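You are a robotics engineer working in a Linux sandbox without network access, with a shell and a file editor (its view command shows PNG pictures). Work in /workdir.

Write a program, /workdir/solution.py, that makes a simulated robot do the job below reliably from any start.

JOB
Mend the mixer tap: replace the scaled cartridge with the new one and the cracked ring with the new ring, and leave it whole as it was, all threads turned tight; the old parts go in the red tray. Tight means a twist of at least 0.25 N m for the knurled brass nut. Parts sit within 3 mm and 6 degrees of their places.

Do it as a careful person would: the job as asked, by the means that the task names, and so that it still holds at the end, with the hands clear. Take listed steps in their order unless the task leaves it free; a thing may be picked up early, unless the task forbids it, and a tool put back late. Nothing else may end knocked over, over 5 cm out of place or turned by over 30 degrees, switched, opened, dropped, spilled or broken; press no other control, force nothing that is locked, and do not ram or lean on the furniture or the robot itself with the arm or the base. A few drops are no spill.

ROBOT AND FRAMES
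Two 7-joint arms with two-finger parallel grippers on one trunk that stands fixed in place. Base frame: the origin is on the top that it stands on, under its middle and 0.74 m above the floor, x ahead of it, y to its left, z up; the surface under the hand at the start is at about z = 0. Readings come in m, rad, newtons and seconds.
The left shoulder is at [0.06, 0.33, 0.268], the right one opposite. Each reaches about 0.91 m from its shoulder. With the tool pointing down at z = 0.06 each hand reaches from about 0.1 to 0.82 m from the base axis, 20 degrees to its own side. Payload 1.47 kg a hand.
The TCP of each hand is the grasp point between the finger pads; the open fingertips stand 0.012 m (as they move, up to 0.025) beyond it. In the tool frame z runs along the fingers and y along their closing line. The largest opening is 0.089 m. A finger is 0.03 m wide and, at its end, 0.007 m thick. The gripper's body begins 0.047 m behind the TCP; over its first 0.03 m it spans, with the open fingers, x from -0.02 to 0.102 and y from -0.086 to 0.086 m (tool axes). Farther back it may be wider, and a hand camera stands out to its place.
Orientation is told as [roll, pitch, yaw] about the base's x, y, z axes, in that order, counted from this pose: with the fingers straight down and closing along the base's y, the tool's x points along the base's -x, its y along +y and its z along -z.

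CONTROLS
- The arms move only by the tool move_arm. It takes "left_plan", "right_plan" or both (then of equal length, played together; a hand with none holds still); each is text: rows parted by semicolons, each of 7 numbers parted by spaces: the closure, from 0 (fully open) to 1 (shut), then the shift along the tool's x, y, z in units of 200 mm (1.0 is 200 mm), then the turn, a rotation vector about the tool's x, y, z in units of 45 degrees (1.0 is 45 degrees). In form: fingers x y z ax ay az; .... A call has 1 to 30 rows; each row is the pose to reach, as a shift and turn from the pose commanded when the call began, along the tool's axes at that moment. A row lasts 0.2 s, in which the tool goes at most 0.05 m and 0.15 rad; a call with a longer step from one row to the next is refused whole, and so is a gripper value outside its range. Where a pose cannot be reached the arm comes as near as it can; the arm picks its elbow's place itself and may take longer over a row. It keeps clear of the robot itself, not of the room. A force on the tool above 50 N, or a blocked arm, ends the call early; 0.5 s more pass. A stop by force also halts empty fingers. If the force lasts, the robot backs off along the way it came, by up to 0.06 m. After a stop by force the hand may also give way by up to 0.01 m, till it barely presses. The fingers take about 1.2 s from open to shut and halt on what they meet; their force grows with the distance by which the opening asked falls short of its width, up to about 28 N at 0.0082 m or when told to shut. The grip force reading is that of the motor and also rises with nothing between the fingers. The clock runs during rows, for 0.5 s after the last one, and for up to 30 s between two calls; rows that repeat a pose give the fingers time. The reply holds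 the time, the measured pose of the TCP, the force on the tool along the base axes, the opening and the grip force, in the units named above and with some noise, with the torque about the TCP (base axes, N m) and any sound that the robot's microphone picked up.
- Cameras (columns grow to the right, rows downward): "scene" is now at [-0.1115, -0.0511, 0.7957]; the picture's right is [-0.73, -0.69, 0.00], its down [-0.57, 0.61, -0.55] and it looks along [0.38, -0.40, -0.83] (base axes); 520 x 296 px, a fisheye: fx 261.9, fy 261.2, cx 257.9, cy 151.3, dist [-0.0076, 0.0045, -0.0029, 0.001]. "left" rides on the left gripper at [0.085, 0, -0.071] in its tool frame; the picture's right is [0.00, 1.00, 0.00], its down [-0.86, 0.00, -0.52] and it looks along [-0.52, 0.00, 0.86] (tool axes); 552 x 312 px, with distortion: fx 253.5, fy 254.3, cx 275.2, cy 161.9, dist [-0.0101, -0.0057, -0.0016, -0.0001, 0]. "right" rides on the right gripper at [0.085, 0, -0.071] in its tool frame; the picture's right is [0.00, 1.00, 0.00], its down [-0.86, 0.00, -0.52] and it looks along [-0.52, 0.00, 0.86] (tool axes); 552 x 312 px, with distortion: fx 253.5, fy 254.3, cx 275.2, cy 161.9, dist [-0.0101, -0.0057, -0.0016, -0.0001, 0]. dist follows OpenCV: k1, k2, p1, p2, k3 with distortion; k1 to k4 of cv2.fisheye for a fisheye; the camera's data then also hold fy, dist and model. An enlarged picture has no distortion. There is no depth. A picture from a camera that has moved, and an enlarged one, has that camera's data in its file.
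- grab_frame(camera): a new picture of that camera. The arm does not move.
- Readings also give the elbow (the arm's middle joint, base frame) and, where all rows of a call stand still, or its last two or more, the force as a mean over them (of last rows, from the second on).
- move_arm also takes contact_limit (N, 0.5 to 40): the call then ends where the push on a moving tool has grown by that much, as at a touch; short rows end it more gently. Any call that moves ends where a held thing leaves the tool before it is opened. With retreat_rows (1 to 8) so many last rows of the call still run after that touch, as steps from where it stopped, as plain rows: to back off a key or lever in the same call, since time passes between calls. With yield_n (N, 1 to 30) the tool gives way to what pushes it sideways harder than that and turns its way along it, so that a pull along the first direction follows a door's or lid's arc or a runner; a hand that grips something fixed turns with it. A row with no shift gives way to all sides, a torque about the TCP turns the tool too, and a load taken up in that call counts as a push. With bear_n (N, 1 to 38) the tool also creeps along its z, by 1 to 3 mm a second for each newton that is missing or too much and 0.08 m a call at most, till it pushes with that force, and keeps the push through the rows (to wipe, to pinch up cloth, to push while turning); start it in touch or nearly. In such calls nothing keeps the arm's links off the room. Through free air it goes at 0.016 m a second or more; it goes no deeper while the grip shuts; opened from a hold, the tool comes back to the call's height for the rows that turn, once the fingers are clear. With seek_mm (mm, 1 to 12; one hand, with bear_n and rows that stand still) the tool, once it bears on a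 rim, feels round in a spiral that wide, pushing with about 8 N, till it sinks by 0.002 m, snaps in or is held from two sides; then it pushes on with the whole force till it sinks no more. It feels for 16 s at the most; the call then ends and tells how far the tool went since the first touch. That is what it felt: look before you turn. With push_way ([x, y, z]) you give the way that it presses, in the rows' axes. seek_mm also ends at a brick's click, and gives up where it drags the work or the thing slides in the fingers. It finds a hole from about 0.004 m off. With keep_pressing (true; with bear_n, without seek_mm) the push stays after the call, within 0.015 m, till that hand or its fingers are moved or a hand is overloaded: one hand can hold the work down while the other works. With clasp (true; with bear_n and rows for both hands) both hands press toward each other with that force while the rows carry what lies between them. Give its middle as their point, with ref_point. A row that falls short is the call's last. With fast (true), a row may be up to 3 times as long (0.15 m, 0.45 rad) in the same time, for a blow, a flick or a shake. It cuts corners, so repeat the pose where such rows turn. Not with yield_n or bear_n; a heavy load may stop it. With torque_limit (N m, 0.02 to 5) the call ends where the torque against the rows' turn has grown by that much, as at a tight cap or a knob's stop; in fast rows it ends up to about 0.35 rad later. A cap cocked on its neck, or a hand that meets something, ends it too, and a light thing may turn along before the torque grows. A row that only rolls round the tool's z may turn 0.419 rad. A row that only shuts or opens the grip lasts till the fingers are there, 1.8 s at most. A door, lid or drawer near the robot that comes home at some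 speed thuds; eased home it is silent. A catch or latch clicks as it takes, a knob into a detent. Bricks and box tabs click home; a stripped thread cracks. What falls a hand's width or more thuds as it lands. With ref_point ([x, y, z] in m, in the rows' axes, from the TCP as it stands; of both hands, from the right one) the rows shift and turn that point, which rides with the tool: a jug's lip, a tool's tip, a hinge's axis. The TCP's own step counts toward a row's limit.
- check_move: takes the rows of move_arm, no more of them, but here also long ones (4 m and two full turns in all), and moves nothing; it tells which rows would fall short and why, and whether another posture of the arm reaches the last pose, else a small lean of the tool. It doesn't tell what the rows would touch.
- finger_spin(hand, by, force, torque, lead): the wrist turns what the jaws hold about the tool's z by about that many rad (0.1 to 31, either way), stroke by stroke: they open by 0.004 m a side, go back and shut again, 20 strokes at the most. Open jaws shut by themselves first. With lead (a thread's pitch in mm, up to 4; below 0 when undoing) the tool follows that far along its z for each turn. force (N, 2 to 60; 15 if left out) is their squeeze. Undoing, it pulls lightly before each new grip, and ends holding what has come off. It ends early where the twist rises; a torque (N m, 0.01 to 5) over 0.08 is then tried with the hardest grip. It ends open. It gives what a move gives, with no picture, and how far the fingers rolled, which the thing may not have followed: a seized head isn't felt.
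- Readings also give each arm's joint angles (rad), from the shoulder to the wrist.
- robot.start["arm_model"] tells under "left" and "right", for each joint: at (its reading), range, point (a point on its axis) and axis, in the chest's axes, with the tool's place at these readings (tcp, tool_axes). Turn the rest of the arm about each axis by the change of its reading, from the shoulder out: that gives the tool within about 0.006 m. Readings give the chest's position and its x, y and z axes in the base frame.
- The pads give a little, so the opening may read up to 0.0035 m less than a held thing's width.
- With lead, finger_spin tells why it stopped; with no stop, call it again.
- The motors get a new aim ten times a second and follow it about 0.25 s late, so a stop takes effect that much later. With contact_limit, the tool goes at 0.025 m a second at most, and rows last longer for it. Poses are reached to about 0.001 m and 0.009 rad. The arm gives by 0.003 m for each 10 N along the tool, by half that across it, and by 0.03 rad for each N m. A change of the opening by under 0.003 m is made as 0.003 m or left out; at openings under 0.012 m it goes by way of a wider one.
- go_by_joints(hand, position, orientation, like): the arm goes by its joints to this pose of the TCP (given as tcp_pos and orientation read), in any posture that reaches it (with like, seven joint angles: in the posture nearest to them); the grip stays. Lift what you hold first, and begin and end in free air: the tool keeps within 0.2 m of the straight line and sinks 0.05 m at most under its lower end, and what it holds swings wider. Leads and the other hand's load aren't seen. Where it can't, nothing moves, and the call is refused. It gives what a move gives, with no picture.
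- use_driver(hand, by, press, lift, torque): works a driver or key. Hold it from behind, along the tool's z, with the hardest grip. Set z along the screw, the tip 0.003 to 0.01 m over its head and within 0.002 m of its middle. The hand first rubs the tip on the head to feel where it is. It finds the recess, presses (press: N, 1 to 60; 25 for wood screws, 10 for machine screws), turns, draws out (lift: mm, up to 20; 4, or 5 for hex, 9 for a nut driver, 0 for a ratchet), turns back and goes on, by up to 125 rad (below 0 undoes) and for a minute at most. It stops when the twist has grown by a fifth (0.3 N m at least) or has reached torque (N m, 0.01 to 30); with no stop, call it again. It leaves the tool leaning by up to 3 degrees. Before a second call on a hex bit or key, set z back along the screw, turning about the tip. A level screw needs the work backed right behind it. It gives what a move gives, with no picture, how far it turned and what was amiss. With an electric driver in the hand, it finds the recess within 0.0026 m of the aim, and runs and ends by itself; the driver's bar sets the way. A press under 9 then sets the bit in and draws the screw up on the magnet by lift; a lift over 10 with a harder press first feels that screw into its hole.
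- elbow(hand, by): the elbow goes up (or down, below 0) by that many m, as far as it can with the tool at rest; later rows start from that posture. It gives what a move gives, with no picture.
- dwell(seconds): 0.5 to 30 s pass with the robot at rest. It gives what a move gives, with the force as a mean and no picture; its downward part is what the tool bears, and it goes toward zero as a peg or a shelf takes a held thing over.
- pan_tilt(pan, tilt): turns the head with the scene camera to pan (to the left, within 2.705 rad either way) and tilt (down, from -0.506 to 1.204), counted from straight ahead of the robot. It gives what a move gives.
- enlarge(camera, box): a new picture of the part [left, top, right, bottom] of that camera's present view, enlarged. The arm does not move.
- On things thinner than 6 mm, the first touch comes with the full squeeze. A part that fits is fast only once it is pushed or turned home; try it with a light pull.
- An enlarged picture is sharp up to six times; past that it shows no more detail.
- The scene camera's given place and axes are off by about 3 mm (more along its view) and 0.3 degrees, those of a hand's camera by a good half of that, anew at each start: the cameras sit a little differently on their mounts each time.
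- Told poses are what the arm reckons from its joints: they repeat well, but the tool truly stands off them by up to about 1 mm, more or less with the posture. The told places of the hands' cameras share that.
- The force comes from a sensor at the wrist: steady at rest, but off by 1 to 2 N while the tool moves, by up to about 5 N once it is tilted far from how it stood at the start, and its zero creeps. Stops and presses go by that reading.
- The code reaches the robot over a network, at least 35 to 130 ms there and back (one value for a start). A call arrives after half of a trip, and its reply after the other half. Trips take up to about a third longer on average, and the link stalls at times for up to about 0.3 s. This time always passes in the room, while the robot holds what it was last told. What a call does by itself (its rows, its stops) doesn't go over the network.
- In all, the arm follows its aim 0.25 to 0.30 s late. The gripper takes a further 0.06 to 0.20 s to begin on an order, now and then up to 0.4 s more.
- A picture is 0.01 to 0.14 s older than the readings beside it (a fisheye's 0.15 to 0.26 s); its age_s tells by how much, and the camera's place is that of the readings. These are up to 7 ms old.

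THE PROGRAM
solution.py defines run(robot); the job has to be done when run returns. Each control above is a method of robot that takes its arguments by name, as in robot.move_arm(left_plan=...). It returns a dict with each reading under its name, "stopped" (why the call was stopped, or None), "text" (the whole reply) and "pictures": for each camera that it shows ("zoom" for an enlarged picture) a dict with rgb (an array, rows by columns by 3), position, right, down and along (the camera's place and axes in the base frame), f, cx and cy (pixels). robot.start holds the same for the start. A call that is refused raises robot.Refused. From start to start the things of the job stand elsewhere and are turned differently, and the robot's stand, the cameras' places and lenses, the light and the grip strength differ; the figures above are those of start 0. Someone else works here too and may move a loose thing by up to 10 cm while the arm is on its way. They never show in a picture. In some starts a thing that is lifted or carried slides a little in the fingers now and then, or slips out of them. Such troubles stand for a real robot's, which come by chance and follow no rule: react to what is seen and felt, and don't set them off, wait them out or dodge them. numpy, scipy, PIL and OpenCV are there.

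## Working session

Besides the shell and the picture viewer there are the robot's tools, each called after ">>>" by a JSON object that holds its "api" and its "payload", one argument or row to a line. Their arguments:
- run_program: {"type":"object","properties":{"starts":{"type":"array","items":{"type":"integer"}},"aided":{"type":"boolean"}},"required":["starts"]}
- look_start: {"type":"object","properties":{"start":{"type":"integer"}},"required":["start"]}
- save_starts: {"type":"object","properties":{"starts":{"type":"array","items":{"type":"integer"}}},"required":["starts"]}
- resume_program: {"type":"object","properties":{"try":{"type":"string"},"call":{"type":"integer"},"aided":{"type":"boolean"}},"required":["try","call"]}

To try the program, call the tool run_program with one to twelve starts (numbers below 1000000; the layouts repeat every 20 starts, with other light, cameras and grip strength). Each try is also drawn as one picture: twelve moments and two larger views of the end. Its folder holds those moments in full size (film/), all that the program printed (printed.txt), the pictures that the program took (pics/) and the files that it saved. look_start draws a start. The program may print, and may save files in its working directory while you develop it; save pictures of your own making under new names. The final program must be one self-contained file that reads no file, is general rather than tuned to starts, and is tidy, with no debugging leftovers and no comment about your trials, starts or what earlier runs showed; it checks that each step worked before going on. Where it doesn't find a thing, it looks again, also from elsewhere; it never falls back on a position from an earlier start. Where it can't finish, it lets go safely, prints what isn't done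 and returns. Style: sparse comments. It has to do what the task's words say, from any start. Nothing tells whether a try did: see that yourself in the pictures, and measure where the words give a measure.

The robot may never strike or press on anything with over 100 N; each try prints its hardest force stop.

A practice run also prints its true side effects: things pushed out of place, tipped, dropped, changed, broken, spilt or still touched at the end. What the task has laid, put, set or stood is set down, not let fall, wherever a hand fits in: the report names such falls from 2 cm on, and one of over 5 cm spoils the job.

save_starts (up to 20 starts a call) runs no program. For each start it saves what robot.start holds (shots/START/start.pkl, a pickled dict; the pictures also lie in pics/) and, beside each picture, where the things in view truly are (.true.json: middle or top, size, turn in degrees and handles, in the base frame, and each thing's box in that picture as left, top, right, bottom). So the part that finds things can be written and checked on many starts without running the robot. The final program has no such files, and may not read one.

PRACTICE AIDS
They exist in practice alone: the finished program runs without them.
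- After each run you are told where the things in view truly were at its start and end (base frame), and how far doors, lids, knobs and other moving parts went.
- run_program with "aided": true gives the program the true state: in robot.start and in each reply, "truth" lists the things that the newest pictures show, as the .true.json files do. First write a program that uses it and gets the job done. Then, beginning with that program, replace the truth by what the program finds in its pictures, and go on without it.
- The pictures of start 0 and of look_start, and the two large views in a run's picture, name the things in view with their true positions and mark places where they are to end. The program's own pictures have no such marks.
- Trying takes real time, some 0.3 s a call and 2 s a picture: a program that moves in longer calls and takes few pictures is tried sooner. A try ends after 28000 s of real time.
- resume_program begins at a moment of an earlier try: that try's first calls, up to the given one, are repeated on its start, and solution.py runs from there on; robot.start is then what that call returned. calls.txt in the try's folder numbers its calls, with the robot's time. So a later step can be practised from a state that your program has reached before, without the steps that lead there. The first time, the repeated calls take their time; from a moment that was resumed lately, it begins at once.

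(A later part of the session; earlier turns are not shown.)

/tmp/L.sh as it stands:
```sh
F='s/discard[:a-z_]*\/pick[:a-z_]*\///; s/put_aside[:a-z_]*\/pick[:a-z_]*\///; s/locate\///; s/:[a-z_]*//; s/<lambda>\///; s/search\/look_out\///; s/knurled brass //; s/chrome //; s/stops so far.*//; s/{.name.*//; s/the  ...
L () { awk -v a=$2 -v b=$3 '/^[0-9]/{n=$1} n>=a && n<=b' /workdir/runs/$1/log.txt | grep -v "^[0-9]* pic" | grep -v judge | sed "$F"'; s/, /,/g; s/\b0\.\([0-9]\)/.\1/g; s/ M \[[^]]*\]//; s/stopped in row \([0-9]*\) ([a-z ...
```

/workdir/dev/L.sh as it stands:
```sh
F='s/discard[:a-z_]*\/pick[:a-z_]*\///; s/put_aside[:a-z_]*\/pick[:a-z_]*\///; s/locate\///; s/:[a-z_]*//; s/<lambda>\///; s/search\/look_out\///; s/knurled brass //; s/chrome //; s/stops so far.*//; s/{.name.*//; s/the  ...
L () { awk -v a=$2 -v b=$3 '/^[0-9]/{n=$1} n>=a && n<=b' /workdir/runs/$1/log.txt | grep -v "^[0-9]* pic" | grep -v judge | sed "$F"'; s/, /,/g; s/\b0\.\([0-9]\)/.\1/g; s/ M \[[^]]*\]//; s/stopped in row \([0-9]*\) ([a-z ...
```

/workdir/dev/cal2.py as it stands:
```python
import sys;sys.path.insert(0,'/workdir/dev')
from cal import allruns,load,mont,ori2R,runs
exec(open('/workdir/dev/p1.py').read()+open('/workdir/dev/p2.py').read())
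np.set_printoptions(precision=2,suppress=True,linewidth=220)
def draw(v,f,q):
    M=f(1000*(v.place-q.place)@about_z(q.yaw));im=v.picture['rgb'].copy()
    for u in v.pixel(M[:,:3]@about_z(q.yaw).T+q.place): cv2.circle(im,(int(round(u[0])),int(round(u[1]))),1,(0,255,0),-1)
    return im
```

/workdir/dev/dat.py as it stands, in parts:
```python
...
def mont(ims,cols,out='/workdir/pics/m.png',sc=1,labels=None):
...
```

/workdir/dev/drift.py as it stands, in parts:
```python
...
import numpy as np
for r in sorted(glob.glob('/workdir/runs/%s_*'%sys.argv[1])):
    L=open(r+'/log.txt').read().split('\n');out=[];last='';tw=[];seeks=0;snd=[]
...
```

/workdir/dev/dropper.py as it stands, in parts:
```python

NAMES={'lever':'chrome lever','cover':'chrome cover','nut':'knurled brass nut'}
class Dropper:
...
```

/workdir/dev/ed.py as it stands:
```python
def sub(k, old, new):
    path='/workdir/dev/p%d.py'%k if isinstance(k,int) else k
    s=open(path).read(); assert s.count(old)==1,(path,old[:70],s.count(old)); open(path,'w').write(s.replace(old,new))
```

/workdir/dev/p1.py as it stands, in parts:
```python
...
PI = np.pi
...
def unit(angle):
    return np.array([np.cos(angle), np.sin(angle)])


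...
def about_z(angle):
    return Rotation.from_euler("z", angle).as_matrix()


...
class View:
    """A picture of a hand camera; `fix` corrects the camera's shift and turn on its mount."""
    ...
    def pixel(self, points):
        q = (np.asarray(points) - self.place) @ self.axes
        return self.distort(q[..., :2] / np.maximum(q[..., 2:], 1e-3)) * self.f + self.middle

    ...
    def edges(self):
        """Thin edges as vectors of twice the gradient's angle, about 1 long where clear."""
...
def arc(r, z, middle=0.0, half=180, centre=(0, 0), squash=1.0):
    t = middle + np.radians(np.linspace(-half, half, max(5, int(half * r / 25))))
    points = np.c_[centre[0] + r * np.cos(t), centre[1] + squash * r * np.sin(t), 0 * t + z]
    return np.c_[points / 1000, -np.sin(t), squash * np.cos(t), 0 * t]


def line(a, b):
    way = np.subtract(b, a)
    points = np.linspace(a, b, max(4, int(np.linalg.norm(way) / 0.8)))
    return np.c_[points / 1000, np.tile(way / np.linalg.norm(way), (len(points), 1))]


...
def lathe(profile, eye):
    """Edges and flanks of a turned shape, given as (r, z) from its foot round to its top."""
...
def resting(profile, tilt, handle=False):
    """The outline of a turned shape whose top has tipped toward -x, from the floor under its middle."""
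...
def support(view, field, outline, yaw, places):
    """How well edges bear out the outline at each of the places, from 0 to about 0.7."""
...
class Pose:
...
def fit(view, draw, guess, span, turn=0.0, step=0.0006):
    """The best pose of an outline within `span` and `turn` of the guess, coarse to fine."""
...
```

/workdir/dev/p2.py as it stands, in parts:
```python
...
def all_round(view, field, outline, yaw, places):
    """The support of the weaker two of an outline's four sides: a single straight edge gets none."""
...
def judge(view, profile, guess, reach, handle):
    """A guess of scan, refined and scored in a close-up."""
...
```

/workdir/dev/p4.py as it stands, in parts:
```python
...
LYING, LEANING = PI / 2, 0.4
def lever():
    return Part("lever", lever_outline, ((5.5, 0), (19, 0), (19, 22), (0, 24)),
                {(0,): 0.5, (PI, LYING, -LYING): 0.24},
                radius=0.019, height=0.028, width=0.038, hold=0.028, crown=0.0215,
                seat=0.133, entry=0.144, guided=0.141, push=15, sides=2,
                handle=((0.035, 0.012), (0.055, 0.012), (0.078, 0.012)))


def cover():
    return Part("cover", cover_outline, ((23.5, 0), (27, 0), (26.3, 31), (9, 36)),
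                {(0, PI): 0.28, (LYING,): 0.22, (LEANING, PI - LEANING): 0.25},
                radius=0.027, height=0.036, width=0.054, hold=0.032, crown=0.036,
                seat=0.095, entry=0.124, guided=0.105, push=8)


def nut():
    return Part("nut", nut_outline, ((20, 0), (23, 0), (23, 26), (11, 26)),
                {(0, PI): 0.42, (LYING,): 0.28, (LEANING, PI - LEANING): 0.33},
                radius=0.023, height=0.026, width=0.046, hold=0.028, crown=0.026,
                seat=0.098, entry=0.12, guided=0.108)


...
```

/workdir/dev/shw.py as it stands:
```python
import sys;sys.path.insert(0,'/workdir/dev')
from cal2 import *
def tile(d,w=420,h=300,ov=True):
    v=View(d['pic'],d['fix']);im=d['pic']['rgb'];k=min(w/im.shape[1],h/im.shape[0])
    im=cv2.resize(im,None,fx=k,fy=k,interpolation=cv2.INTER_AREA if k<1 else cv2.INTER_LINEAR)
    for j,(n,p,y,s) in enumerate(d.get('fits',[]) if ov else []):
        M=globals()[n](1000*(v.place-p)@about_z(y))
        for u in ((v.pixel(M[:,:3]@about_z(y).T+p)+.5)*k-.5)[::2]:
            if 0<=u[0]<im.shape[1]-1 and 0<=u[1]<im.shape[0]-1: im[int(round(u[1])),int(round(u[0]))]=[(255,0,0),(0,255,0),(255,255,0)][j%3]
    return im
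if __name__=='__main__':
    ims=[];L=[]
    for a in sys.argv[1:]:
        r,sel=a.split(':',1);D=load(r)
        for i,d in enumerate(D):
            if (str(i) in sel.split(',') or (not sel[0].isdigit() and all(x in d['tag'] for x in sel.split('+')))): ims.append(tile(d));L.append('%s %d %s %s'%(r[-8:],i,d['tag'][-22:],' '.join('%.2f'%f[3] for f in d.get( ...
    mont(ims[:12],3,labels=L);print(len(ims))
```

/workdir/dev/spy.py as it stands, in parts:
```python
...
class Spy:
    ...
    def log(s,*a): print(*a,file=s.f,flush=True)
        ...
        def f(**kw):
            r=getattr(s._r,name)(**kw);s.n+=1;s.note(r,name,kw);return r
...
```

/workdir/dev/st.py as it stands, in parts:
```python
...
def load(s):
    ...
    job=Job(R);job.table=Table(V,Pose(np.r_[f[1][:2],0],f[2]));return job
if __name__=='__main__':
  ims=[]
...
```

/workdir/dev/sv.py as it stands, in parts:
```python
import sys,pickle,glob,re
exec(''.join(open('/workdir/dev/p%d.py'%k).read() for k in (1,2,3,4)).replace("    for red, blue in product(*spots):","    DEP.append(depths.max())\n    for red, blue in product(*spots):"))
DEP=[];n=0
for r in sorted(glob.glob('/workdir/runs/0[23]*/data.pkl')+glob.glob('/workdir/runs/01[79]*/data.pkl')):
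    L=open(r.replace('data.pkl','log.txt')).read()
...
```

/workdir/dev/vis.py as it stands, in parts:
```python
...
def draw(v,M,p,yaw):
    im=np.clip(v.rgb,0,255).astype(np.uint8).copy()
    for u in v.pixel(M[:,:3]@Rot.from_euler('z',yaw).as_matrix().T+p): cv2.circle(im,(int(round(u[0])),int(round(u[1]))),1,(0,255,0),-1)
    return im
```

```bash
cd /workdir; for s in 40 16 13 14 12 15; do grep -m1 -B3 "hardest press" runs/031_start$s/log.txt | sed 's/.*rescue/rescue/' | cut -c1-260; echo; done; grep -E "^(618|622) " runs/031_start16/log.txt | cut -c100-520; grep -l "hardest press" runs/0[12]*/log.txt | tr '\n' ' '
```

```text
rescue/<genexpr>/seize:lever/travel r   [0.3267, 0.0663, 0.2005] [0.0, 0.0, 3.131] F [-0.2, 0.5, -0.4] M [-0.07, -0.03, 0.01] g 0.058 0
rescue/<genexpr>/seize:lever/travel r   [0.3723, 0.0711, 0.2597] [0.002, -0.004, 3.135] F [-0.1, 0.2, -0.4] M [-0.02, -0.02, 0.01] g 0.058 0
rescue/<genexpr>/seize:lever r   [0.3718, 0.071, 0.2592] [0.0, -0.653, 3.138] F [-0.1, 0.5, -0.3] M [-0.07, 0.01, 0.05] g 0.058 0
rescue/<genexpr>/seize:lever r  {'contact_limit': 5} [0.3646, 0.0792, 0.0842] [-0.019, -0.629, -3.126] F [0.4, 1.4, 2.5] M [-0.13, -0.12, 0.08] g 0.058 0 the right forearm leant on something, up to 62 N hardest press of base, trunk or arm so far: 41 N stops so

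      FOUND (487.4 -620.0 0.0 y-145.1 s0.27 t180) {'name': 'chrome lever', 'centre': [0.517, -0.6, 0.011], 'size': [0.108, 0.038, 0.028], 'yaw': 33.0, 'tilt': 177, 'foot_top_z': [-0.006, 0.028]}
rescue/<genexpr>/seize:lever/travel r   [0.3664, -0.5786, 0.2] [0.002, -0.002, -2.532] F [-0.2, -0.2, 0.1] M [0.04, -0.04, 0.0] g 0.058 0
rescue/<genexpr>/seize:lever/travel r   [0.5306, -0.5898, 0.2595] [-0.002, -0.003, -2.531] F [-0.7, 0.1, -0.1] M [-0.02, -0.09, 0.02] g 0.058 0
rescue/<genexpr>/seize:lever r   [0.5275, -0.592, 0.2624] [0.002, -0.415, -2.536] F [-0.2, -0.3, -0.5] M [0.02, 0.02, -0.01] g 0.058 0 the right wrist leant on something, up to 45 N hardest press of base, trunk or arm so far: 44 N stops so far: 1 stopped in ro





4] M [-0.07, -0.17, -0.08] g 0.0532 28 right hand out of reach, approached as far as the arm can: row 10 (row 10: joint 1 at its end (1 is at the shoulder); short by 0.01 m and 0.122 rad) hardest press of base, trunk or arm so far: 44 N stops so far: 1
 0.0, -0.3] M [-0.02, -0.1, 0.0] g 0.0532 27 right hand out of reach, approached as far as the arm can: row 20 (row 20: the arm would meet the robot's body; short by 0.023 m and 0.105 rad) hardest press of base, trunk or arm so far: 44 N stops so far: 1
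```

```bash
cd /workdir; cat dev/near.py | head -20; python3 dev/near.py 031_start15 70 299 224 148 60 | cut -c1-1500; echo; python3 dev/near.py 031_start12 83 253 280 170 60 | cut -c1-1200; . dev/L.sh; L 031_start12 252 285 120 | grep -v travel
```

```text
import sys,re
import numpy as np
r,a,b,x,y,rad=sys.argv[1],*map(float,sys.argv[2:7])
out=[];n=0;tag=''
for l in open('/workdir/runs/%s/log.txt'%r):
    if l[:1].isdigit(): n=int(l.split()[0]);tag=l
    if a<=n<=b and l.strip().startswith('judge'):
        m=re.findall(r'\((\S+) (\S+) (\S+) y(\S+) s([\d.-]+)(?: t(\S+))?\)',l)
        g,p=m
        if np.hypot(float(p[0])-x,float(p[1])-y)<rad: out.append('%d%s:t%s y%.0f %s>%s'%(n,'C' if 'confirm' in tag else '',p[5] or 0,float(p[3]),g[4].replace('0.','.'),p[4].replace('0.','.')))
print(r,' | '.join(out[:int(sys.argv[7]) if len(sys.argv)>7 else 26]))
031_start15 80:t180 y-11 .10>.14 | 83:t90 y69 .12>.12 | 86:t-90 y86 .12>.06 | 97:t180 y-12 .09>.04 | 116:t180 y-12 .10>-.02 | 120:t90 y69 .11>.09 | 123:t-90 y87 .11>-.03 | 134:t180 y-11 .08>.00 | 147:t180 y-14 .11>-.01 | 149:t180 y-33 .03>-.05 | 150:t90 y71 .12>.15 | 153:t-90 y88 .12>.13 | 216:t180 y-11 .08>.13 | 218:t90 y74 .10>.09 | 221:t-90 y87 .10>.00 | 232:t180 y-12 .09>.11 | 251:t180 y-13 .11>-.03 | 255:t90 y67 .12>.12 | 258:t-90 y86 .12>.04 | 273:t180 y-11 .09>.05

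031_start12 97:t180 y117 .11>.09 | 98:t180 y123 .08>-.05 | 99:t90 y-163 .12>-.09 | 101:t90 y-130 .11>.13 | 102:t-90 y-144 .12>.21 | 104:t-90 y-157 .11>-.02 | 107C:t-90 y-138 .21>.02 | 117:t180 y99 .13>.00 | 119:t180 y72 .10>.18 | 120:t90 y177 .18>-.03 | 121:t90 y161 .17>.03 | 122:t90 y164 .16>-.04 | 123:t-90 y-170 .18>.08 | 124:t-90 y173 .17>.10 | 125:t-90 y175 .16>.19 | 135:t180 y126 .15>.05 | 139:t90 y-153 .18>.16 | 142:t-90 y111 .18>-.05 | 156:t180 y20 .11>.09 | 166C:t180 y-80 .25>-.01 | 176:t180 y108 .08>.01 | 242:t180 y111 .10>.10 | 243:t180 y-61 .07>.03 | 245:t90 y-153 .11>-.23 | 248:t-90 y-144 .11>.21 | 252C:t-90 y-138 .21>.15
 FOUND (257.6 197.7 .0 y-138.2 s0.17 t-90) 
255 457.8 rescue/<genexpr>/seize l [.2862,.1654,.2605] [.002,-.649,2.297] F [1.5,-1.6,-1.6] g .0581 0
256 462.9 rescue/<genexpr>/seize l cl [.2858,.1659,.1566] [.005,-.649,2.294] F [1.2,-1.1,.3] g .0581 0 CONTACT12
257 464.7 rescue/<genexpr>/seize l [.3142,.1346,.2602] [.0,-.646,2.299] F [1.7,-1.3,-1.3] g .0581 0
260 468.4 rescue/<genexpr>/seize l [.2576,.1971,.2597] [.002,-.005,2.304] F [-.1,-.3,.1] g .0581 0
261 474.0 rescue/<genexpr>/seize l cl [.2571,.1982,.151] [.004,-.005,2.302] F [-.7,.3,1.7] g .0581 0 CONTACT12
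262 475.8 rescue/<genexpr>/seize l [.2572,.1977,.2604] [.002,-.004,2.304] F [-.2,-.2,-.1] g .0581 0
265 480.1 rescue/<genexpr>/seize l [.2977,.1838,.2603] [-.004,-.646,2.826] F [2.0,-1.3,-1.3] g .0581 0
266 485.8 rescue/<genexpr>/seize l cl [.2975,.1845,.1394] [-.002,-.646,2.824] F [2.5,-1.2,-.3] g .0581 0 CONTACT14
267 487.8 rescue/<genexpr>/seize l [.3382,.1714,.2595] [-.002,-.642,2.826] F [2.1,-1.4,-1.5] g .0581 0
270 491.5 rescue/<genexpr>/seize l [.2583,.1976,.26] [.0,.001,2.824] F [-.1,-.1,.0] g .0581 0
271 497.2 rescue/<genexpr>/seize l cl [.2573,.1973,.1515] [.002,-.002,2.824] F [-1.0,.7,1.7] g .0581 0 CONTACT12
272 499.0 rescue/<genexpr>/seize l [.2578,.1983,.2596] [.0,.0,2.826] F [-.3,.0,.0] g .0581 0
 find_dots (357.7 381.6 .0 y0.0 s0.00) -> None
 find_dots (342.3 387.5 .0 y0.0 s0.00) -> None
```

```bash
cd /workdir; a=$(grep -E "^(83|120|150) pic" runs/031_start15/log.txt | awk '{print $3}' | paste -sd,); b=$(grep -E "^(102|107|252) pic" runs/031_start12/log.txt | awk '{print $3}' | paste -sd,); python3 dev/shw.py 031_start15:$a 031_start12:$b
```

```text
6
```

View /workdir/pics/m.png

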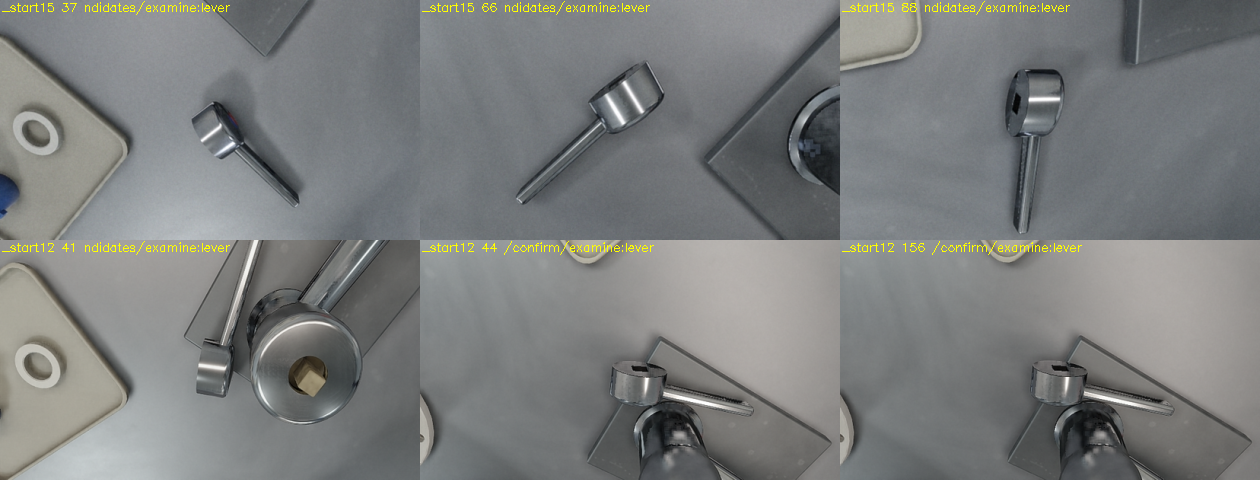

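```bash
cd /workdir/dev; cat > jd.py <<'E'
import sys,glob,pickle
exec(''.join(open('/workdir/dev/p%d.py'%k).read() for k in (1,2,3,4)))
from mont import mont
NAMES={'lever':'chrome lever','cover':'chrome cover','nut':'knurled brass nut'}
def collect(pats):
    out=[]
    for r in sorted(sum([glob.glob('/workdir/runs/%s_*'%p) for p in pats],[])):
        try: D=pickle.load(open(r+'/data.pkl','rb'))
        except Exception: continue
        for d in D:
            if 'judge' not in d: continue
            prof,place,yaw,tilt,score,h=d['judge']
            name=[x for x in d['tag'].split('/') if ':' in x][0].split(':')[1].replace('_',' ')
            t=d['truth'].get(NAMES.get(name,name));hit=False;tt=0
            if t and 'centre' in t:
                c=np.array(t['centre'][:2])-(0.035*unit(np.radians(t['yaw'])) if name=='lever' else 0);tt=t['tilt']
                dist=np.linalg.norm(c-place[:2]);hit=dist<0.015
                if not hit and dist<(0.1 if name=='lever' else 0.04): continue
            out.append(dict(run=r[14:],n=d['n'],kind=name.split()[-1],hit=hit,tt=tt,t=t,pose=(place,yaw,score,tilt),pic=d['pic'],fix=d['fix'],conf='confirm' in d['tag']))
    return out
def view(e):
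    q=dict(e['pic']);q['rgb']=cv2.imdecode(q['rgb'],1);return View(q,e['fix'])
def tile(v,draw,p,half=0.04):
    c=v.pixel(p.place+[0,0,.02]);h=half*v.f[0]/np.linalg.norm(v.place-p.place);k=200/h
    im=cv2.warpAffine(v.picture['rgb'],np.array([[k,0,200-k*c[0]],[0,k,200-k*c[1]]]),(400,400),flags=cv2.INTER_CUBIC)
    M=draw(1000*(v.place-p.place)@about_z(p.yaw))
    for u in ((v.pixel(M[:,:3]@about_z(p.yaw).T+p.place)-c)*k+200)[::2]: cv2.circle(im,(int(u[0]),int(u[1])),1,(255,0,0),-1)
    return im
if __name__=='__main__':
    E=collect(['023','024','025','026','028','031']);pickle.dump(E,open('/tmp/jd.pkl','wb'));print(len(E))
E
python3 jd.py; cat > jd2.py <<'E'
from jd import *
E=pickle.load(open('/tmp/jd.pkl','rb'))
P={'lever':lever(),'cover':cover(),'nut':nut()}
ims=[];L=[]
for kind,tilt,k in (('lever',LYING,3),('cover',LYING,3),('cover',PI,2)):
    S=[e for e in E if e['kind']==kind and e['hit'] and abs(e['tt']-np.degrees(tilt))<2 and e['pose'][3]==tilt and e['t']['centre'][2]<0.028]
    for e in S[1::max(1,len(S)//k)][:k]:
        ims.append(tile(view(e),resting(P[kind].profile,tilt,kind=='lever'),Pose(*e['pose'])));L.append('%s %d %.2f'%(e['run'],e['n'],e['pose'][2]))
mont(ims,4,labels=L)
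E
python3 jd2.py; cat mont.py | head -20
```

```text
import sys
from PIL import Image, ImageDraw
out=sys.argv[1];cols=int(sys.argv[2]);sc=float(sys.argv[3]);fs=sys.argv[4:]
ims=[Image.open(f).convert('RGB') for f in fs]
ims=[i.resize((int(i.width*sc),int(i.height*sc)),Image.LANCZOS) for i in ims]
w=max(i.width for i in ims);h=max(i.height for i in ims)
W=Image.new('RGB',(w*cols,h*((len(ims)+cols-1)//cols)))
d=ImageDraw.Draw(W)
for k,i in enumerate(ims):
    W.paste(i,((k%cols)*w,(k//cols)*h)); d.text(((k%cols)*w+2,(k//cols)*h+2),fs[k].split('/')[-1],fill=(255,255,0))
W.save(out)Traceback (most recent call last):
  File "/workdir/dev/jd.py", line 3, in <module>
    from mont import mont
  File "/workdir/dev/mont.py", line 3, in <module>
    out=sys.argv[1];cols=int(sys.argv[2]);sc=float(sys.argv[3]);fs=sys.argv[4:]
        ~~~~~~~~^^^
IndexError: list index out of range
Traceback (most recent call last):
  File "/workdir/dev/jd2.py", line 1, in <module>
    from jd import *
  File "/workdir/dev/jd.py", line 3, in <module>
    from mont import mont
  File "/workdir/dev/mont.py", line 3, in <module>
    out=sys.argv[1];cols=int(sys.argv[2]);sc=float(sys.argv[3]);fs=sys.argv[4:]
        ~~~~~~~~^^^
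IndexError: list index out of range
```

```bash
cd /workdir/dev; python3 - <<'E'
from ed import sub
sub('/workdir/dev/jd.py',"from mont import mont\n","""def mont(ims,c,labels):
    for i,l in zip(ims,labels): cv2.putText(i,l,(4,16),0,.5,(255,255,0))
    ims=ims+[0*ims[0]]*(-len(ims)%c)
    cv2.imwrite('/workdir/pics/m.png',np.vstack([np.hstack(ims[k:k+c]) for k in range(0,len(ims),c)])[...,::-1])
""")
E
python3 jd.py; python3 jd2.py
```

```text
1614
```

View /workdir/pics/m.png

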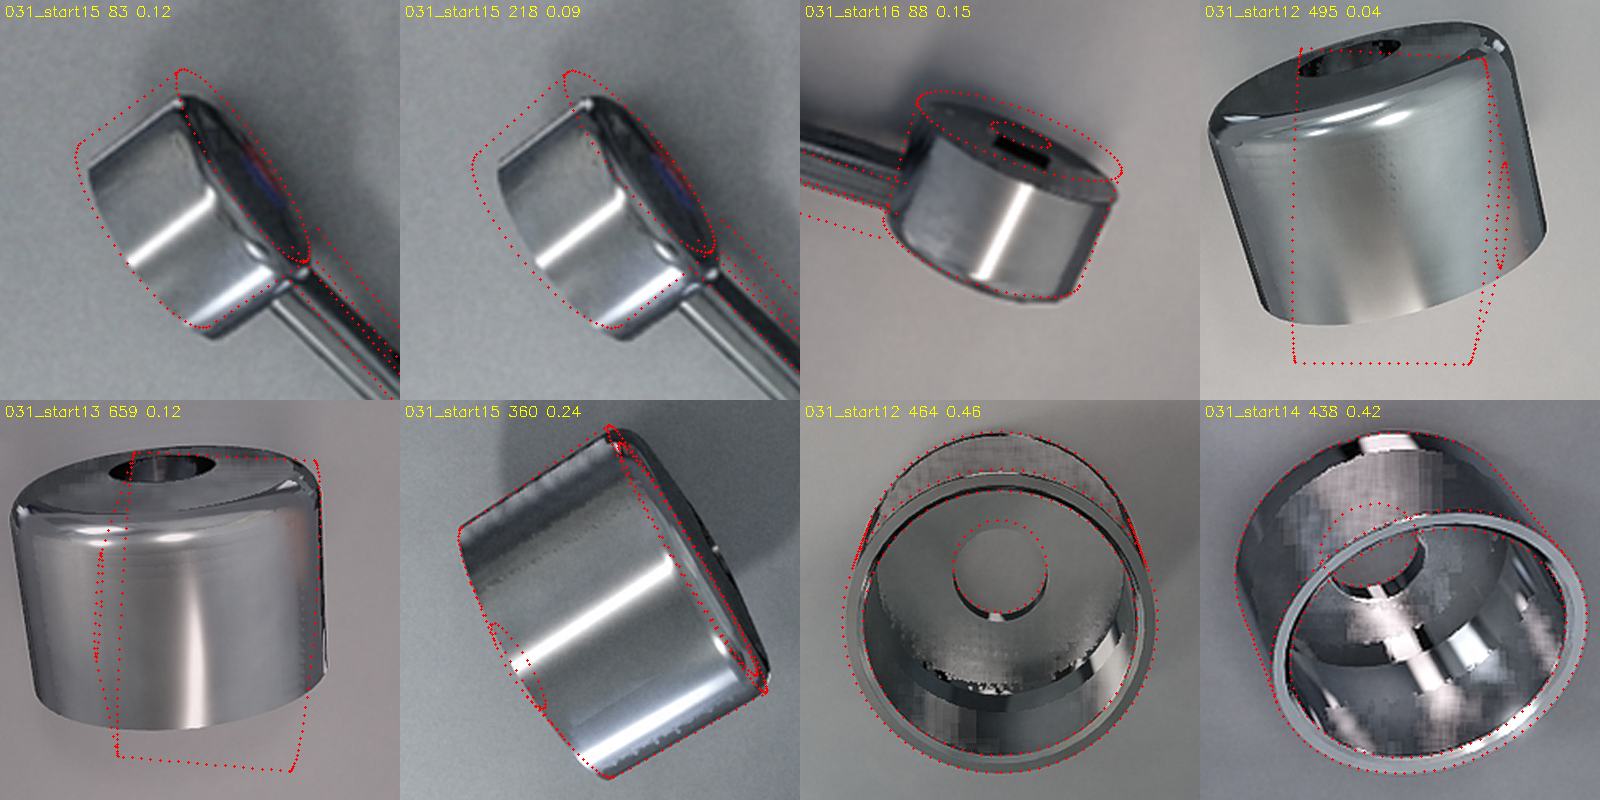

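```bash
cd /workdir/dev; cat > jd3.py <<'E'
from jd import *
E=pickle.load(open('/tmp/jd.pkl','rb'))
def ar(v,prof,p):
    o=resting(prof,p.tilt)(1000*(v.place-p.place)@about_z(p.yaw))
    if not hasattr(v,'F'): v.F=1.5*cv2.GaussianBlur(v.edges(),(0,0),1.2)
    return all_round(v,v.F,o,p.yaw,p.place[None])[0]
def examples(kind,n):
    S=[e for e in E if e['kind']==kind and e['hit'] and abs(e['tt']-90)<2 and abs(e['pose'][3])==LYING and e['t']['centre'][2]<0.028 and abs(np.cos(e['pose'][1]-np.radians(e['t']['yaw'])))<0.35]
    return S[::max(1,len(S)//n)][:n]
if __name__=='__main__':
  for kind,profs in (('lever',[((5.5,0),(19,0),(19,22),(0,24)),((5.5,0),(19,0),(19,21),(0,24)),((5.5,0),(19,0),(18.5,22),(0,24)),((5.5,0),(19,0),(18.5,23),(0,24)),((5.5,0),(18.7,0),(18.7,22.5),(0,22.5)),((5.5,0),(19,0),(19,20),(16.5,23.5),(0,24))]),
    ('cover',[((23.5,0),(27,0),(26.3,31),(9,36)),((23.5,0),(27,0),(26.3,33),(9,36)),((23.5,0),(27,0),(27,30),(9,36)),((24,0),(26.8,0),(26.5,32),(9,36)),((24,0),(26.8,0),(26.8,30),(23,35),(9,36))])):
    S=examples(kind,16);V=[view(e) for e in S];print(kind,len(S),np.round([e['pose'][2] for e in S],2))
    for prof in profs:
        sc=[]
        for e,v in zip(S,V):
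            g=Pose(*e['pose'])
            sc.append(max(ar(v,prof,fit(v,resting(prof,g.tilt),Pose(g.place,g.yaw+t,0,g.tilt),(.006,.006,0),.3,step=.0015)) for t in (0,PI)))
        print(prof,np.round(np.percentile(sc,[0,25,50,75]),2),round(np.mean(sc),3))
E
time python3 jd3.py
```

```text
lever 16 [ 0.01  0.25  0.34  0.12  0.06  0.09 -0.03  0.15  0.13  0.09  0.    0.12
  0.04  0.32 -0.02  0.15]
((5.5, 0), (19, 0), (19, 22), (0, 24)) [0.04 0.14 0.16 0.26] 0.187
((5.5, 0), (19, 0), (19, 21), (0, 24)) [0.11 0.15 0.16 0.21] 0.18
((5.5, 0), (19, 0), (18.5, 22), (0, 24)) [0.06 0.11 0.18 0.25] 0.181
((5.5, 0), (19, 0), (18.5, 23), (0, 24)) [0.   0.11 0.18 0.27] 0.184
((5.5, 0), (18.7, 0), (18.7, 22.5), (0, 22.5)) [0.02 0.12 0.18 0.27] 0.188
((5.5, 0), (19, 0), (19, 20), (16.5, 23.5), (0, 24)) [0.13 0.15 0.18 0.27] 0.208
cover 16 [0.38 0.24 0.35 0.4  0.34 0.41 0.44 0.32 0.4  0.24 0.4  0.34 0.21 0.29
 0.12 0.4 ]
((23.5, 0), (27, 0), (26.3, 31), (9, 36)) [0.12 0.35 0.39 0.41] 0.359
((23.5, 0), (27, 0), (26.3, 33), (9, 36)) [0.19 0.35 0.38 0.41] 0.375
((23.5, 0), (27, 0), (27, 30), (9, 36)) [0.08 0.21 0.24 0.27] 0.23
((24, 0), (26.8, 0), (26.5, 32), (9, 36)) [0.16 0.38 0.39 0.43] 0.379
((24, 0), (26.8, 0), (26.8, 30), (23, 35), (9, 36)) [0.17 0.31 0.32 0.35] 0.315
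real	0m51.152s
user	0m51.272s
sys	0m0.748s
```

```bash
cd /workdir/dev; cat > jd4.py <<'E'
from jd3 import *
prof=((5.5,0),(19,0),(19,20),(16.5,23.5),(0,24));ims=[];L=[]
for e in examples('lever',16)[1::2]:
    v=view(e);g=Pose(*e['pose'])
    p=max((fit(v,resting(prof,g.tilt),Pose(g.place,g.yaw+t,0,g.tilt),(.006,.006,0),.3,step=.0015) for t in (0,PI)),key=lambda p:p.score)
    if np.cos(p.yaw+PI/2-np.radians(e['t']['yaw']))<0: p=Pose(p.place,p.yaw+PI,p.score,-p.tilt)
    ims.append(tile(v,resting(prof,p.tilt,True),p,0.065));L.append('%s %d %.2f %.2f'%(e['run'],e['n'],p.score,ar(v,prof,p)))
mont(ims,4,labels=L)
E
python3 jd4.py
```

```text
(no output)
```

View /workdir/pics/m.png

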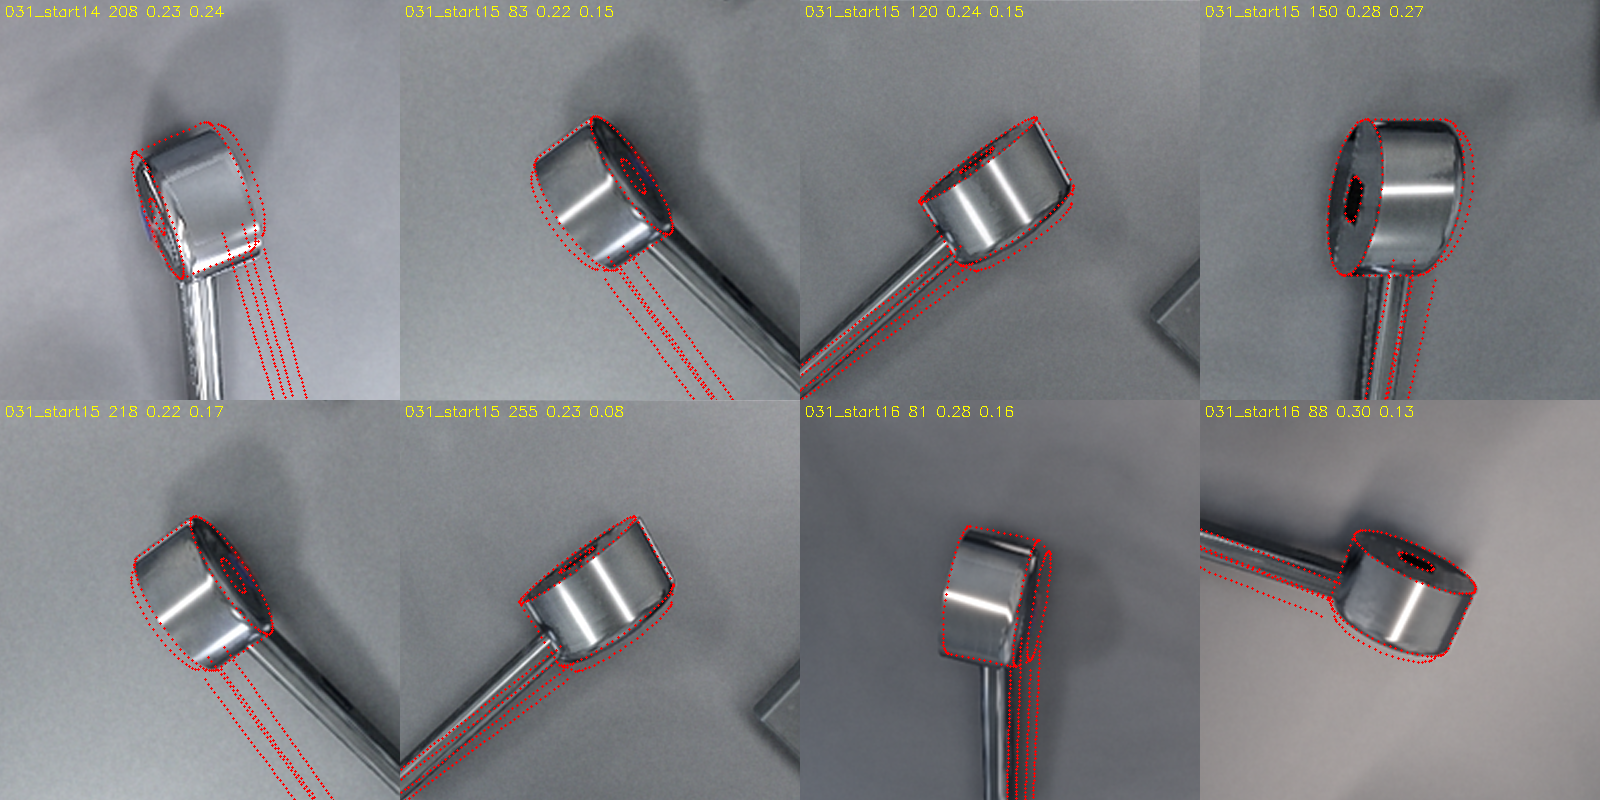

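```bash
cd /workdir/dev; cat > jd5.py <<'E'
from jd3 import *
def rest2(x,tilt):
    r2,z2,z0,z1,rise,hw,sw=x;profile=np.array(((5.5,0),(19,0),(r2,z2),(0,24)),float)
    R=Rotation.from_euler("y", -tilt).as_matrix();r, half = profile.max(0) * [1, 0.5]
    shift = [0, 0, r * abs(np.sin(tilt)) + half * abs(np.cos(tilt))] - half * R[:, 2]
    swung = about_z(PI / 2 * abs(np.sin(tilt)) + sw * np.sin(tilt))
    bar = [line(swung @ [18, y, z], swung @ [89, y, z + rise]) for y in (-hw, hw) for z in (z0, z1)]
    def outline(eye):
        rows = np.vstack([lathe(profile, (eye - shift) @ R), *bar])
        return np.c_[rows[:, :3] @ R.T + shift / 1000, rows[:, 3:] @ R.T]
    return outline,profile
S=examples('lever',16);S=[e for e in S if e['n'] not in (218,255,221,258)];V=[view(e) for e in S]
x=np.array([18.5,21.5,14,21,4,7,.12]);P=[]
for e,v in zip(S,V):
    P.append(max((fit(v,rest2(x,t)[0],Pose(e['pose'][0],np.radians(e['t']['yaw'])-PI/2,0,t),(.006,.006,0),.03,step=.0015) for t in (LYING,-LYING)),key=lambda p:p.score))
def f(x): return np.mean([fit(v,rest2(x,p.tilt)[0],p,(.0012,.0012,0),.01).score for v,p in zip(V,P)])
b=f(x);print(b,[(e['run'][-2:],round(p.tilt)) for e,p in zip(S,P)])
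for st in (1,.5):
  for rep in range(2):
    for k,d in enumerate((.6,.8,1,1,1,1,.03)):
        for s in (1,-1):
            y=x.copy();y[k]+=s*d*st;c=f(y)
            if c>b: x,b=y,c;break
  print(x,b)
prof=rest2(x,0)[1]
for e,v,p in zip(S,V,P):
    q=[fit(v,rest2(x,t)[0],Pose(p.place,p.yaw,0,t),(.005,.005,0),.3,step=.0015) for t in (p.tilt,-p.tilt)]
    print(e['run'],e['n'],[(round(u.score,2),round(ar(v,prof,u),2)) for u in q])
E
time python3 jd5.py | sed 's/np.float[0-9]*//g'
```

```text
0.30637823562217353 [('14', -2), ('14', -2), ('14', -2), ('15', 2), ('15', 2), ('15', 2), ('15', 2), ('15', 2), ('15', 2), ('16', 2), ('16', 2), ('16', 2)]
[17.3  20.7  14.   22.    6.    7.    0.15] 0.32060910299913076
[17.   20.7  14.   21.5   5.    6.5   0.18] 0.3273289272776097
031_start14 205 [((0.34), (0.27)), ((0.26), (-0.06))]
031_start14 208 [((0.34), (0.26)), ((0.25), (-0.04))]
031_start14 213 [((0.29), (0.34)), ((0.22), (0.09))]
031_start15 83 [((0.38), (0.35)), ((0.29), (-0.1))]
031_start15 86 [((0.37), (0.35)), ((0.29), (-0.11))]
031_start15 120 [((0.29), (0.25)), ((0.25), (0.03))]
031_start15 123 [((0.29), (0.25)), ((0.26), (0.03))]
031_start15 150 [((0.32), (0.02)), ((0.26), (0.05))]
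031_start15 153 [((0.31), (0.36)), ((0.25), (0.06))]
031_start16 81 [((0.38), (0.28)), ((0.31), (-0.2))]
031_start16 84 [((0.38), (0.28)), ((0.31), (-0.24))]
031_start16 88 [((0.3), (0.21)), ((0.33), (0.12))]
real	1m27.725s
user	1m29.803s
sys	0m2.245s
```

```bash
cd /workdir/dev; python3 - <<'E'
from ed import sub
sub(1,"0.12 * np.sin(tilt))","0.16 * np.sin(tilt))")
sub(1,"[89, y, z + 4]) for y in (-8, 8) for z in (18, 24) if handle]","[89, y, z + 5]) for y in (-7, 7) for z in (14, 21.5) if handle]")
sub(4,"((5.5, 0), (19, 0), (19, 22), (0, 24))","((5.5, 0), (19, 0), (17.2, 20.7), (0, 24))")
sub(4,"((23.5, 0), (27, 0), (26.3, 31), (9, 36))","((24, 0), (26.8, 0), (26.4, 32.5), (9, 36))")
E
cat > jd6.py <<'E'
from jd3 import *
import collections
P={'lever':lever(),'cover':cover(),'nut':nut()};R=collections.defaultdict(list)
cls=lambda a:'up' if a<8 else 'inv' if a>170 else 'lie' if 75<a<105 else 'lean'
for e in E:
    if e['kind'] in sys.argv[1:]: R[e['kind'],cls(e['tt']) if e['hit'] else 'decoy',cls(abs(np.degrees(e['pose'][3])))].append(e)
for k in sorted(R):
    S=sorted(R[k],key=lambda e:-e['pose'][2]);S=S[:12] if k[1]!=k[2] else S[::max(1,len(S)//20)]
    old=[e['pose'][2] for e in S];new=[judge(view(e),P[k[0]].profile,Pose(*e['pose']),.005,k[0]=='lever').score for e in S]
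    q=[0,25,50,100] if k[1]==k[2] else [50,90,100]
    print(k,len(R[k]),np.percentile(old,q).round(2),np.percentile(new,q).round(2),flush=True)
E
(python3 jd6.py lever > /tmp/a.txt &  python3 jd6.py cover > /tmp/b.txt; wait); cat /tmp/a.txt /tmp/b.txt
```

```text
('lever', 'decoy', 'inv') 137 [0.21 0.25 0.29] [0.16 0.23 0.25]
('lever', 'decoy', 'lie') 204 [0.18 0.23 0.25] [0.14 0.2  0.25]
('lever', 'inv', 'inv') 61 [0.01 0.29 0.36 0.52] [0.01 0.26 0.36 0.65]
('lever', 'inv', 'lie') 54 [0.21 0.23 0.24] [0.14 0.21 0.29]
('lever', 'lean', 'inv') 6 [0.22 0.25 0.27] [0.18 0.37 0.4 ]
('lever', 'lean', 'lie') 6 [0.02 0.04 0.04] [0.04 0.07 0.08]
('lever', 'lie', 'inv') 27 [0.15 0.21 0.28] [0.16 0.2  0.23]
('lever', 'lie', 'lie') 29 [-0.23  0.01  0.12  0.35] [-0.23  0.01  0.14  0.39]
('cover', 'decoy', 'inv') 127 [0.15 0.19 0.22] [0.14 0.17 0.19]
('cover', 'decoy', 'lean') 175 [0.22 0.26 0.27] [0.23 0.26 0.27]
('cover', 'decoy', 'lie') 92 [0.16 0.21 0.32] [0.16 0.21 0.23]
('cover', 'decoy', 'up') 130 [0.18 0.2  0.21] [0.17 0.19 0.19]
('cover', 'inv', 'inv') 27 [0.01 0.41 0.44 0.55] [0.03 0.45 0.47 0.58]
('cover', 'inv', 'lean') 12 [0.2  0.31 0.34] [0.22 0.31 0.32]
('cover', 'inv', 'lie') 5 [0.11 0.14 0.16] [0.1  0.14 0.15]
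('cover', 'inv', 'up') 26 [0.36 0.41 0.43] [0.32 0.4  0.41]
('cover', 'lean', 'inv') 2 [0.42 0.43 0.43] [0.44 0.46 0.47]
('cover', 'lean', 'up') 2 [0.33 0.34 0.34] [0.32 0.32 0.32]
('cover', 'lie', 'inv') 19 [0.17 0.23 0.25] [0.16 0.21 0.26]
('cover', 'lie', 'lie') 32 [0.04 0.21 0.33 0.47] [0.04 0.27 0.35 0.53]
('cover', 'lie', 'up') 18 [0.12 0.17 0.22] [0.14 0.16 0.2 ]
('cover', 'up', 'inv') 22 [0.32 0.35 0.35] [0.32 0.34 0.37]
('cover', 'up', 'up') 22 [0.32 0.47 0.52 0.6 ] [0.24 0.37 0.45 0.55]
```

```bash
cd /workdir/dev; cat > jd7.py <<'E'
from jd3 import *
import re
ims=[];L=[];prof=cover().profile
for r in sorted(glob.glob('/workdir/runs/031_*')):
    D=pickle.load(open(r+'/data.pkl','rb'));T=open(r+'/log.txt').read()
    for m in re.finditer(r'pic (\d+) \S*orient:cover zoom\n\s+FOUND \((\S+) (\S+) (\S+) y(\S+)',T):
        v=view(D[int(m[1])]);place=np.array([float(m[k]) for k in (2,3,4)])/1e3;y=np.radians(float(m[5]))
        if unit(y)@(v.place-place)[:2]<0: y+=PI
        q=[judge(v,prof,Pose(place,y+t,0,LYING),.004,False) for t in (0,PI)]
        f=[fit(v,resting(prof,LYING),p,(0,0,0)).score for p in q]
        ims.append(cv2.resize(tile(v,resting(prof,LYING),max(q,key=lambda p:p.score)),(260,260),interpolation=cv2.INTER_AREA));L.append('open %.2f %.2f top %.2f %.2f'%(q[0].score,f[0],q[1].score,f[1]))
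mont(ims,6,labels=L)
E
python3 jd7.py
```

```text
(no output)
```

View /workdir/pics/m.png

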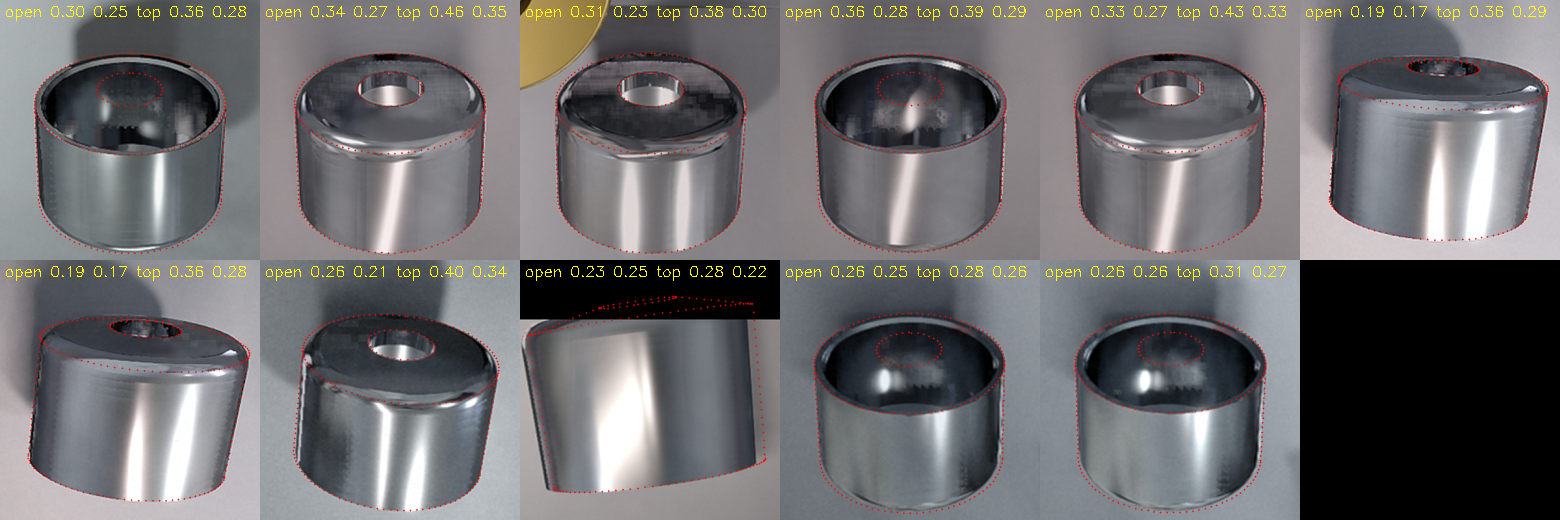

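```bash
cd /workdir/dev; cat > jd7.py <<'E'
from jd3 import *
import re
def bore(profile):
    """The hole in the top of a turned shape that lies on its side."""
    (r, top), radius = profile[-1], max(profile)[0]
    return lambda eye: arc(r, -top / 2, centre=(radius, 0))[:, [2, 1, 0, 5, 4, 3]]
for r in sorted(glob.glob('/workdir/runs/031_*')):
    D=pickle.load(open(r+'/data.pkl','rb'));T=open(r+'/log.txt').read()
    for m in re.finditer(r'pic (\d+) \S*orient:cover zoom\n\s+FOUND \((\S+) (\S+) (\S+) y(\S+)',T):
        v=view(D[int(m[1])]);place=np.array([float(m[k]) for k in (2,3,4)])/1e3;y=np.radians(float(m[5]))
        if unit(y)@(v.place-place)[:2]>0: y+=PI
        print(round(fit(v,bore(cover().profile),Pose(place,y),(.003,.003,0)).score,2),end=' ')
E
python3 jd7.py
```

```text
0.23 0.25 0.31 0.2 0.22 0.33 0.17 0.33 0.4 0.23 0.22 
```

```bash
cd /workdir/dev; python3 - <<'E'
from ed import sub
sub('/workdir/dev/jd7.py',"""        print(round(fit(v,bore(cover().profile),Pose(place,y),(.003,.003,0)).score,2),end=' ')""","""        prof=cover().profile;p=judge(v,prof,Pose(place,y,0,LYING),.004,False);o=[]
        for b in (1.2,2.5):
            F=1.25*b*cv2.GaussianBlur(v.edges(),(0,0),b);o.append(support(v,F,bore(prof)(0),p.yaw,p.place[None])[0]);o.append(all_round(v,F,bore(prof)(0),p.yaw,p.place[None])[0])
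        for prof in (((24,0),(26.8,0),(26.5,31),(23.5,34.5),(9,36)),((24.5,0),(26.8,0),(26.3,32.5),(9,35))):
            o+=[np.subtract(*[judge(v,prof,Pose(place,y+t,0,LYING),.006,False).score for t in (0,PI)])]
        print(np.round(o,2))""")
E
python3 jd7.py
```

```text
[-0.06 -0.28 -0.14 -0.46 -0.18  0.02]
[0.3  0.16 0.32 0.23 0.19 0.05]
[0.39 0.24 0.48 0.26 0.13 0.06]
[-0.04 -0.16 -0.14 -0.25 -0.21 -0.02]
[0.25 0.12 0.26 0.17 0.16 0.04]
[0.35 0.33 0.39 0.14 0.2  0.12]
[0.37 0.34 0.39 0.14 0.24 0.12]
[0.41 0.28 0.41 0.27 0.14 0.12]
[-0.    0.   -0.    0.    0.16  0.04]
[-0.03 -0.12 -0.1  -0.16  0.   -0.01]
[ 0.01 -0.05  0.04 -0.03 -0.01 -0.02]
```

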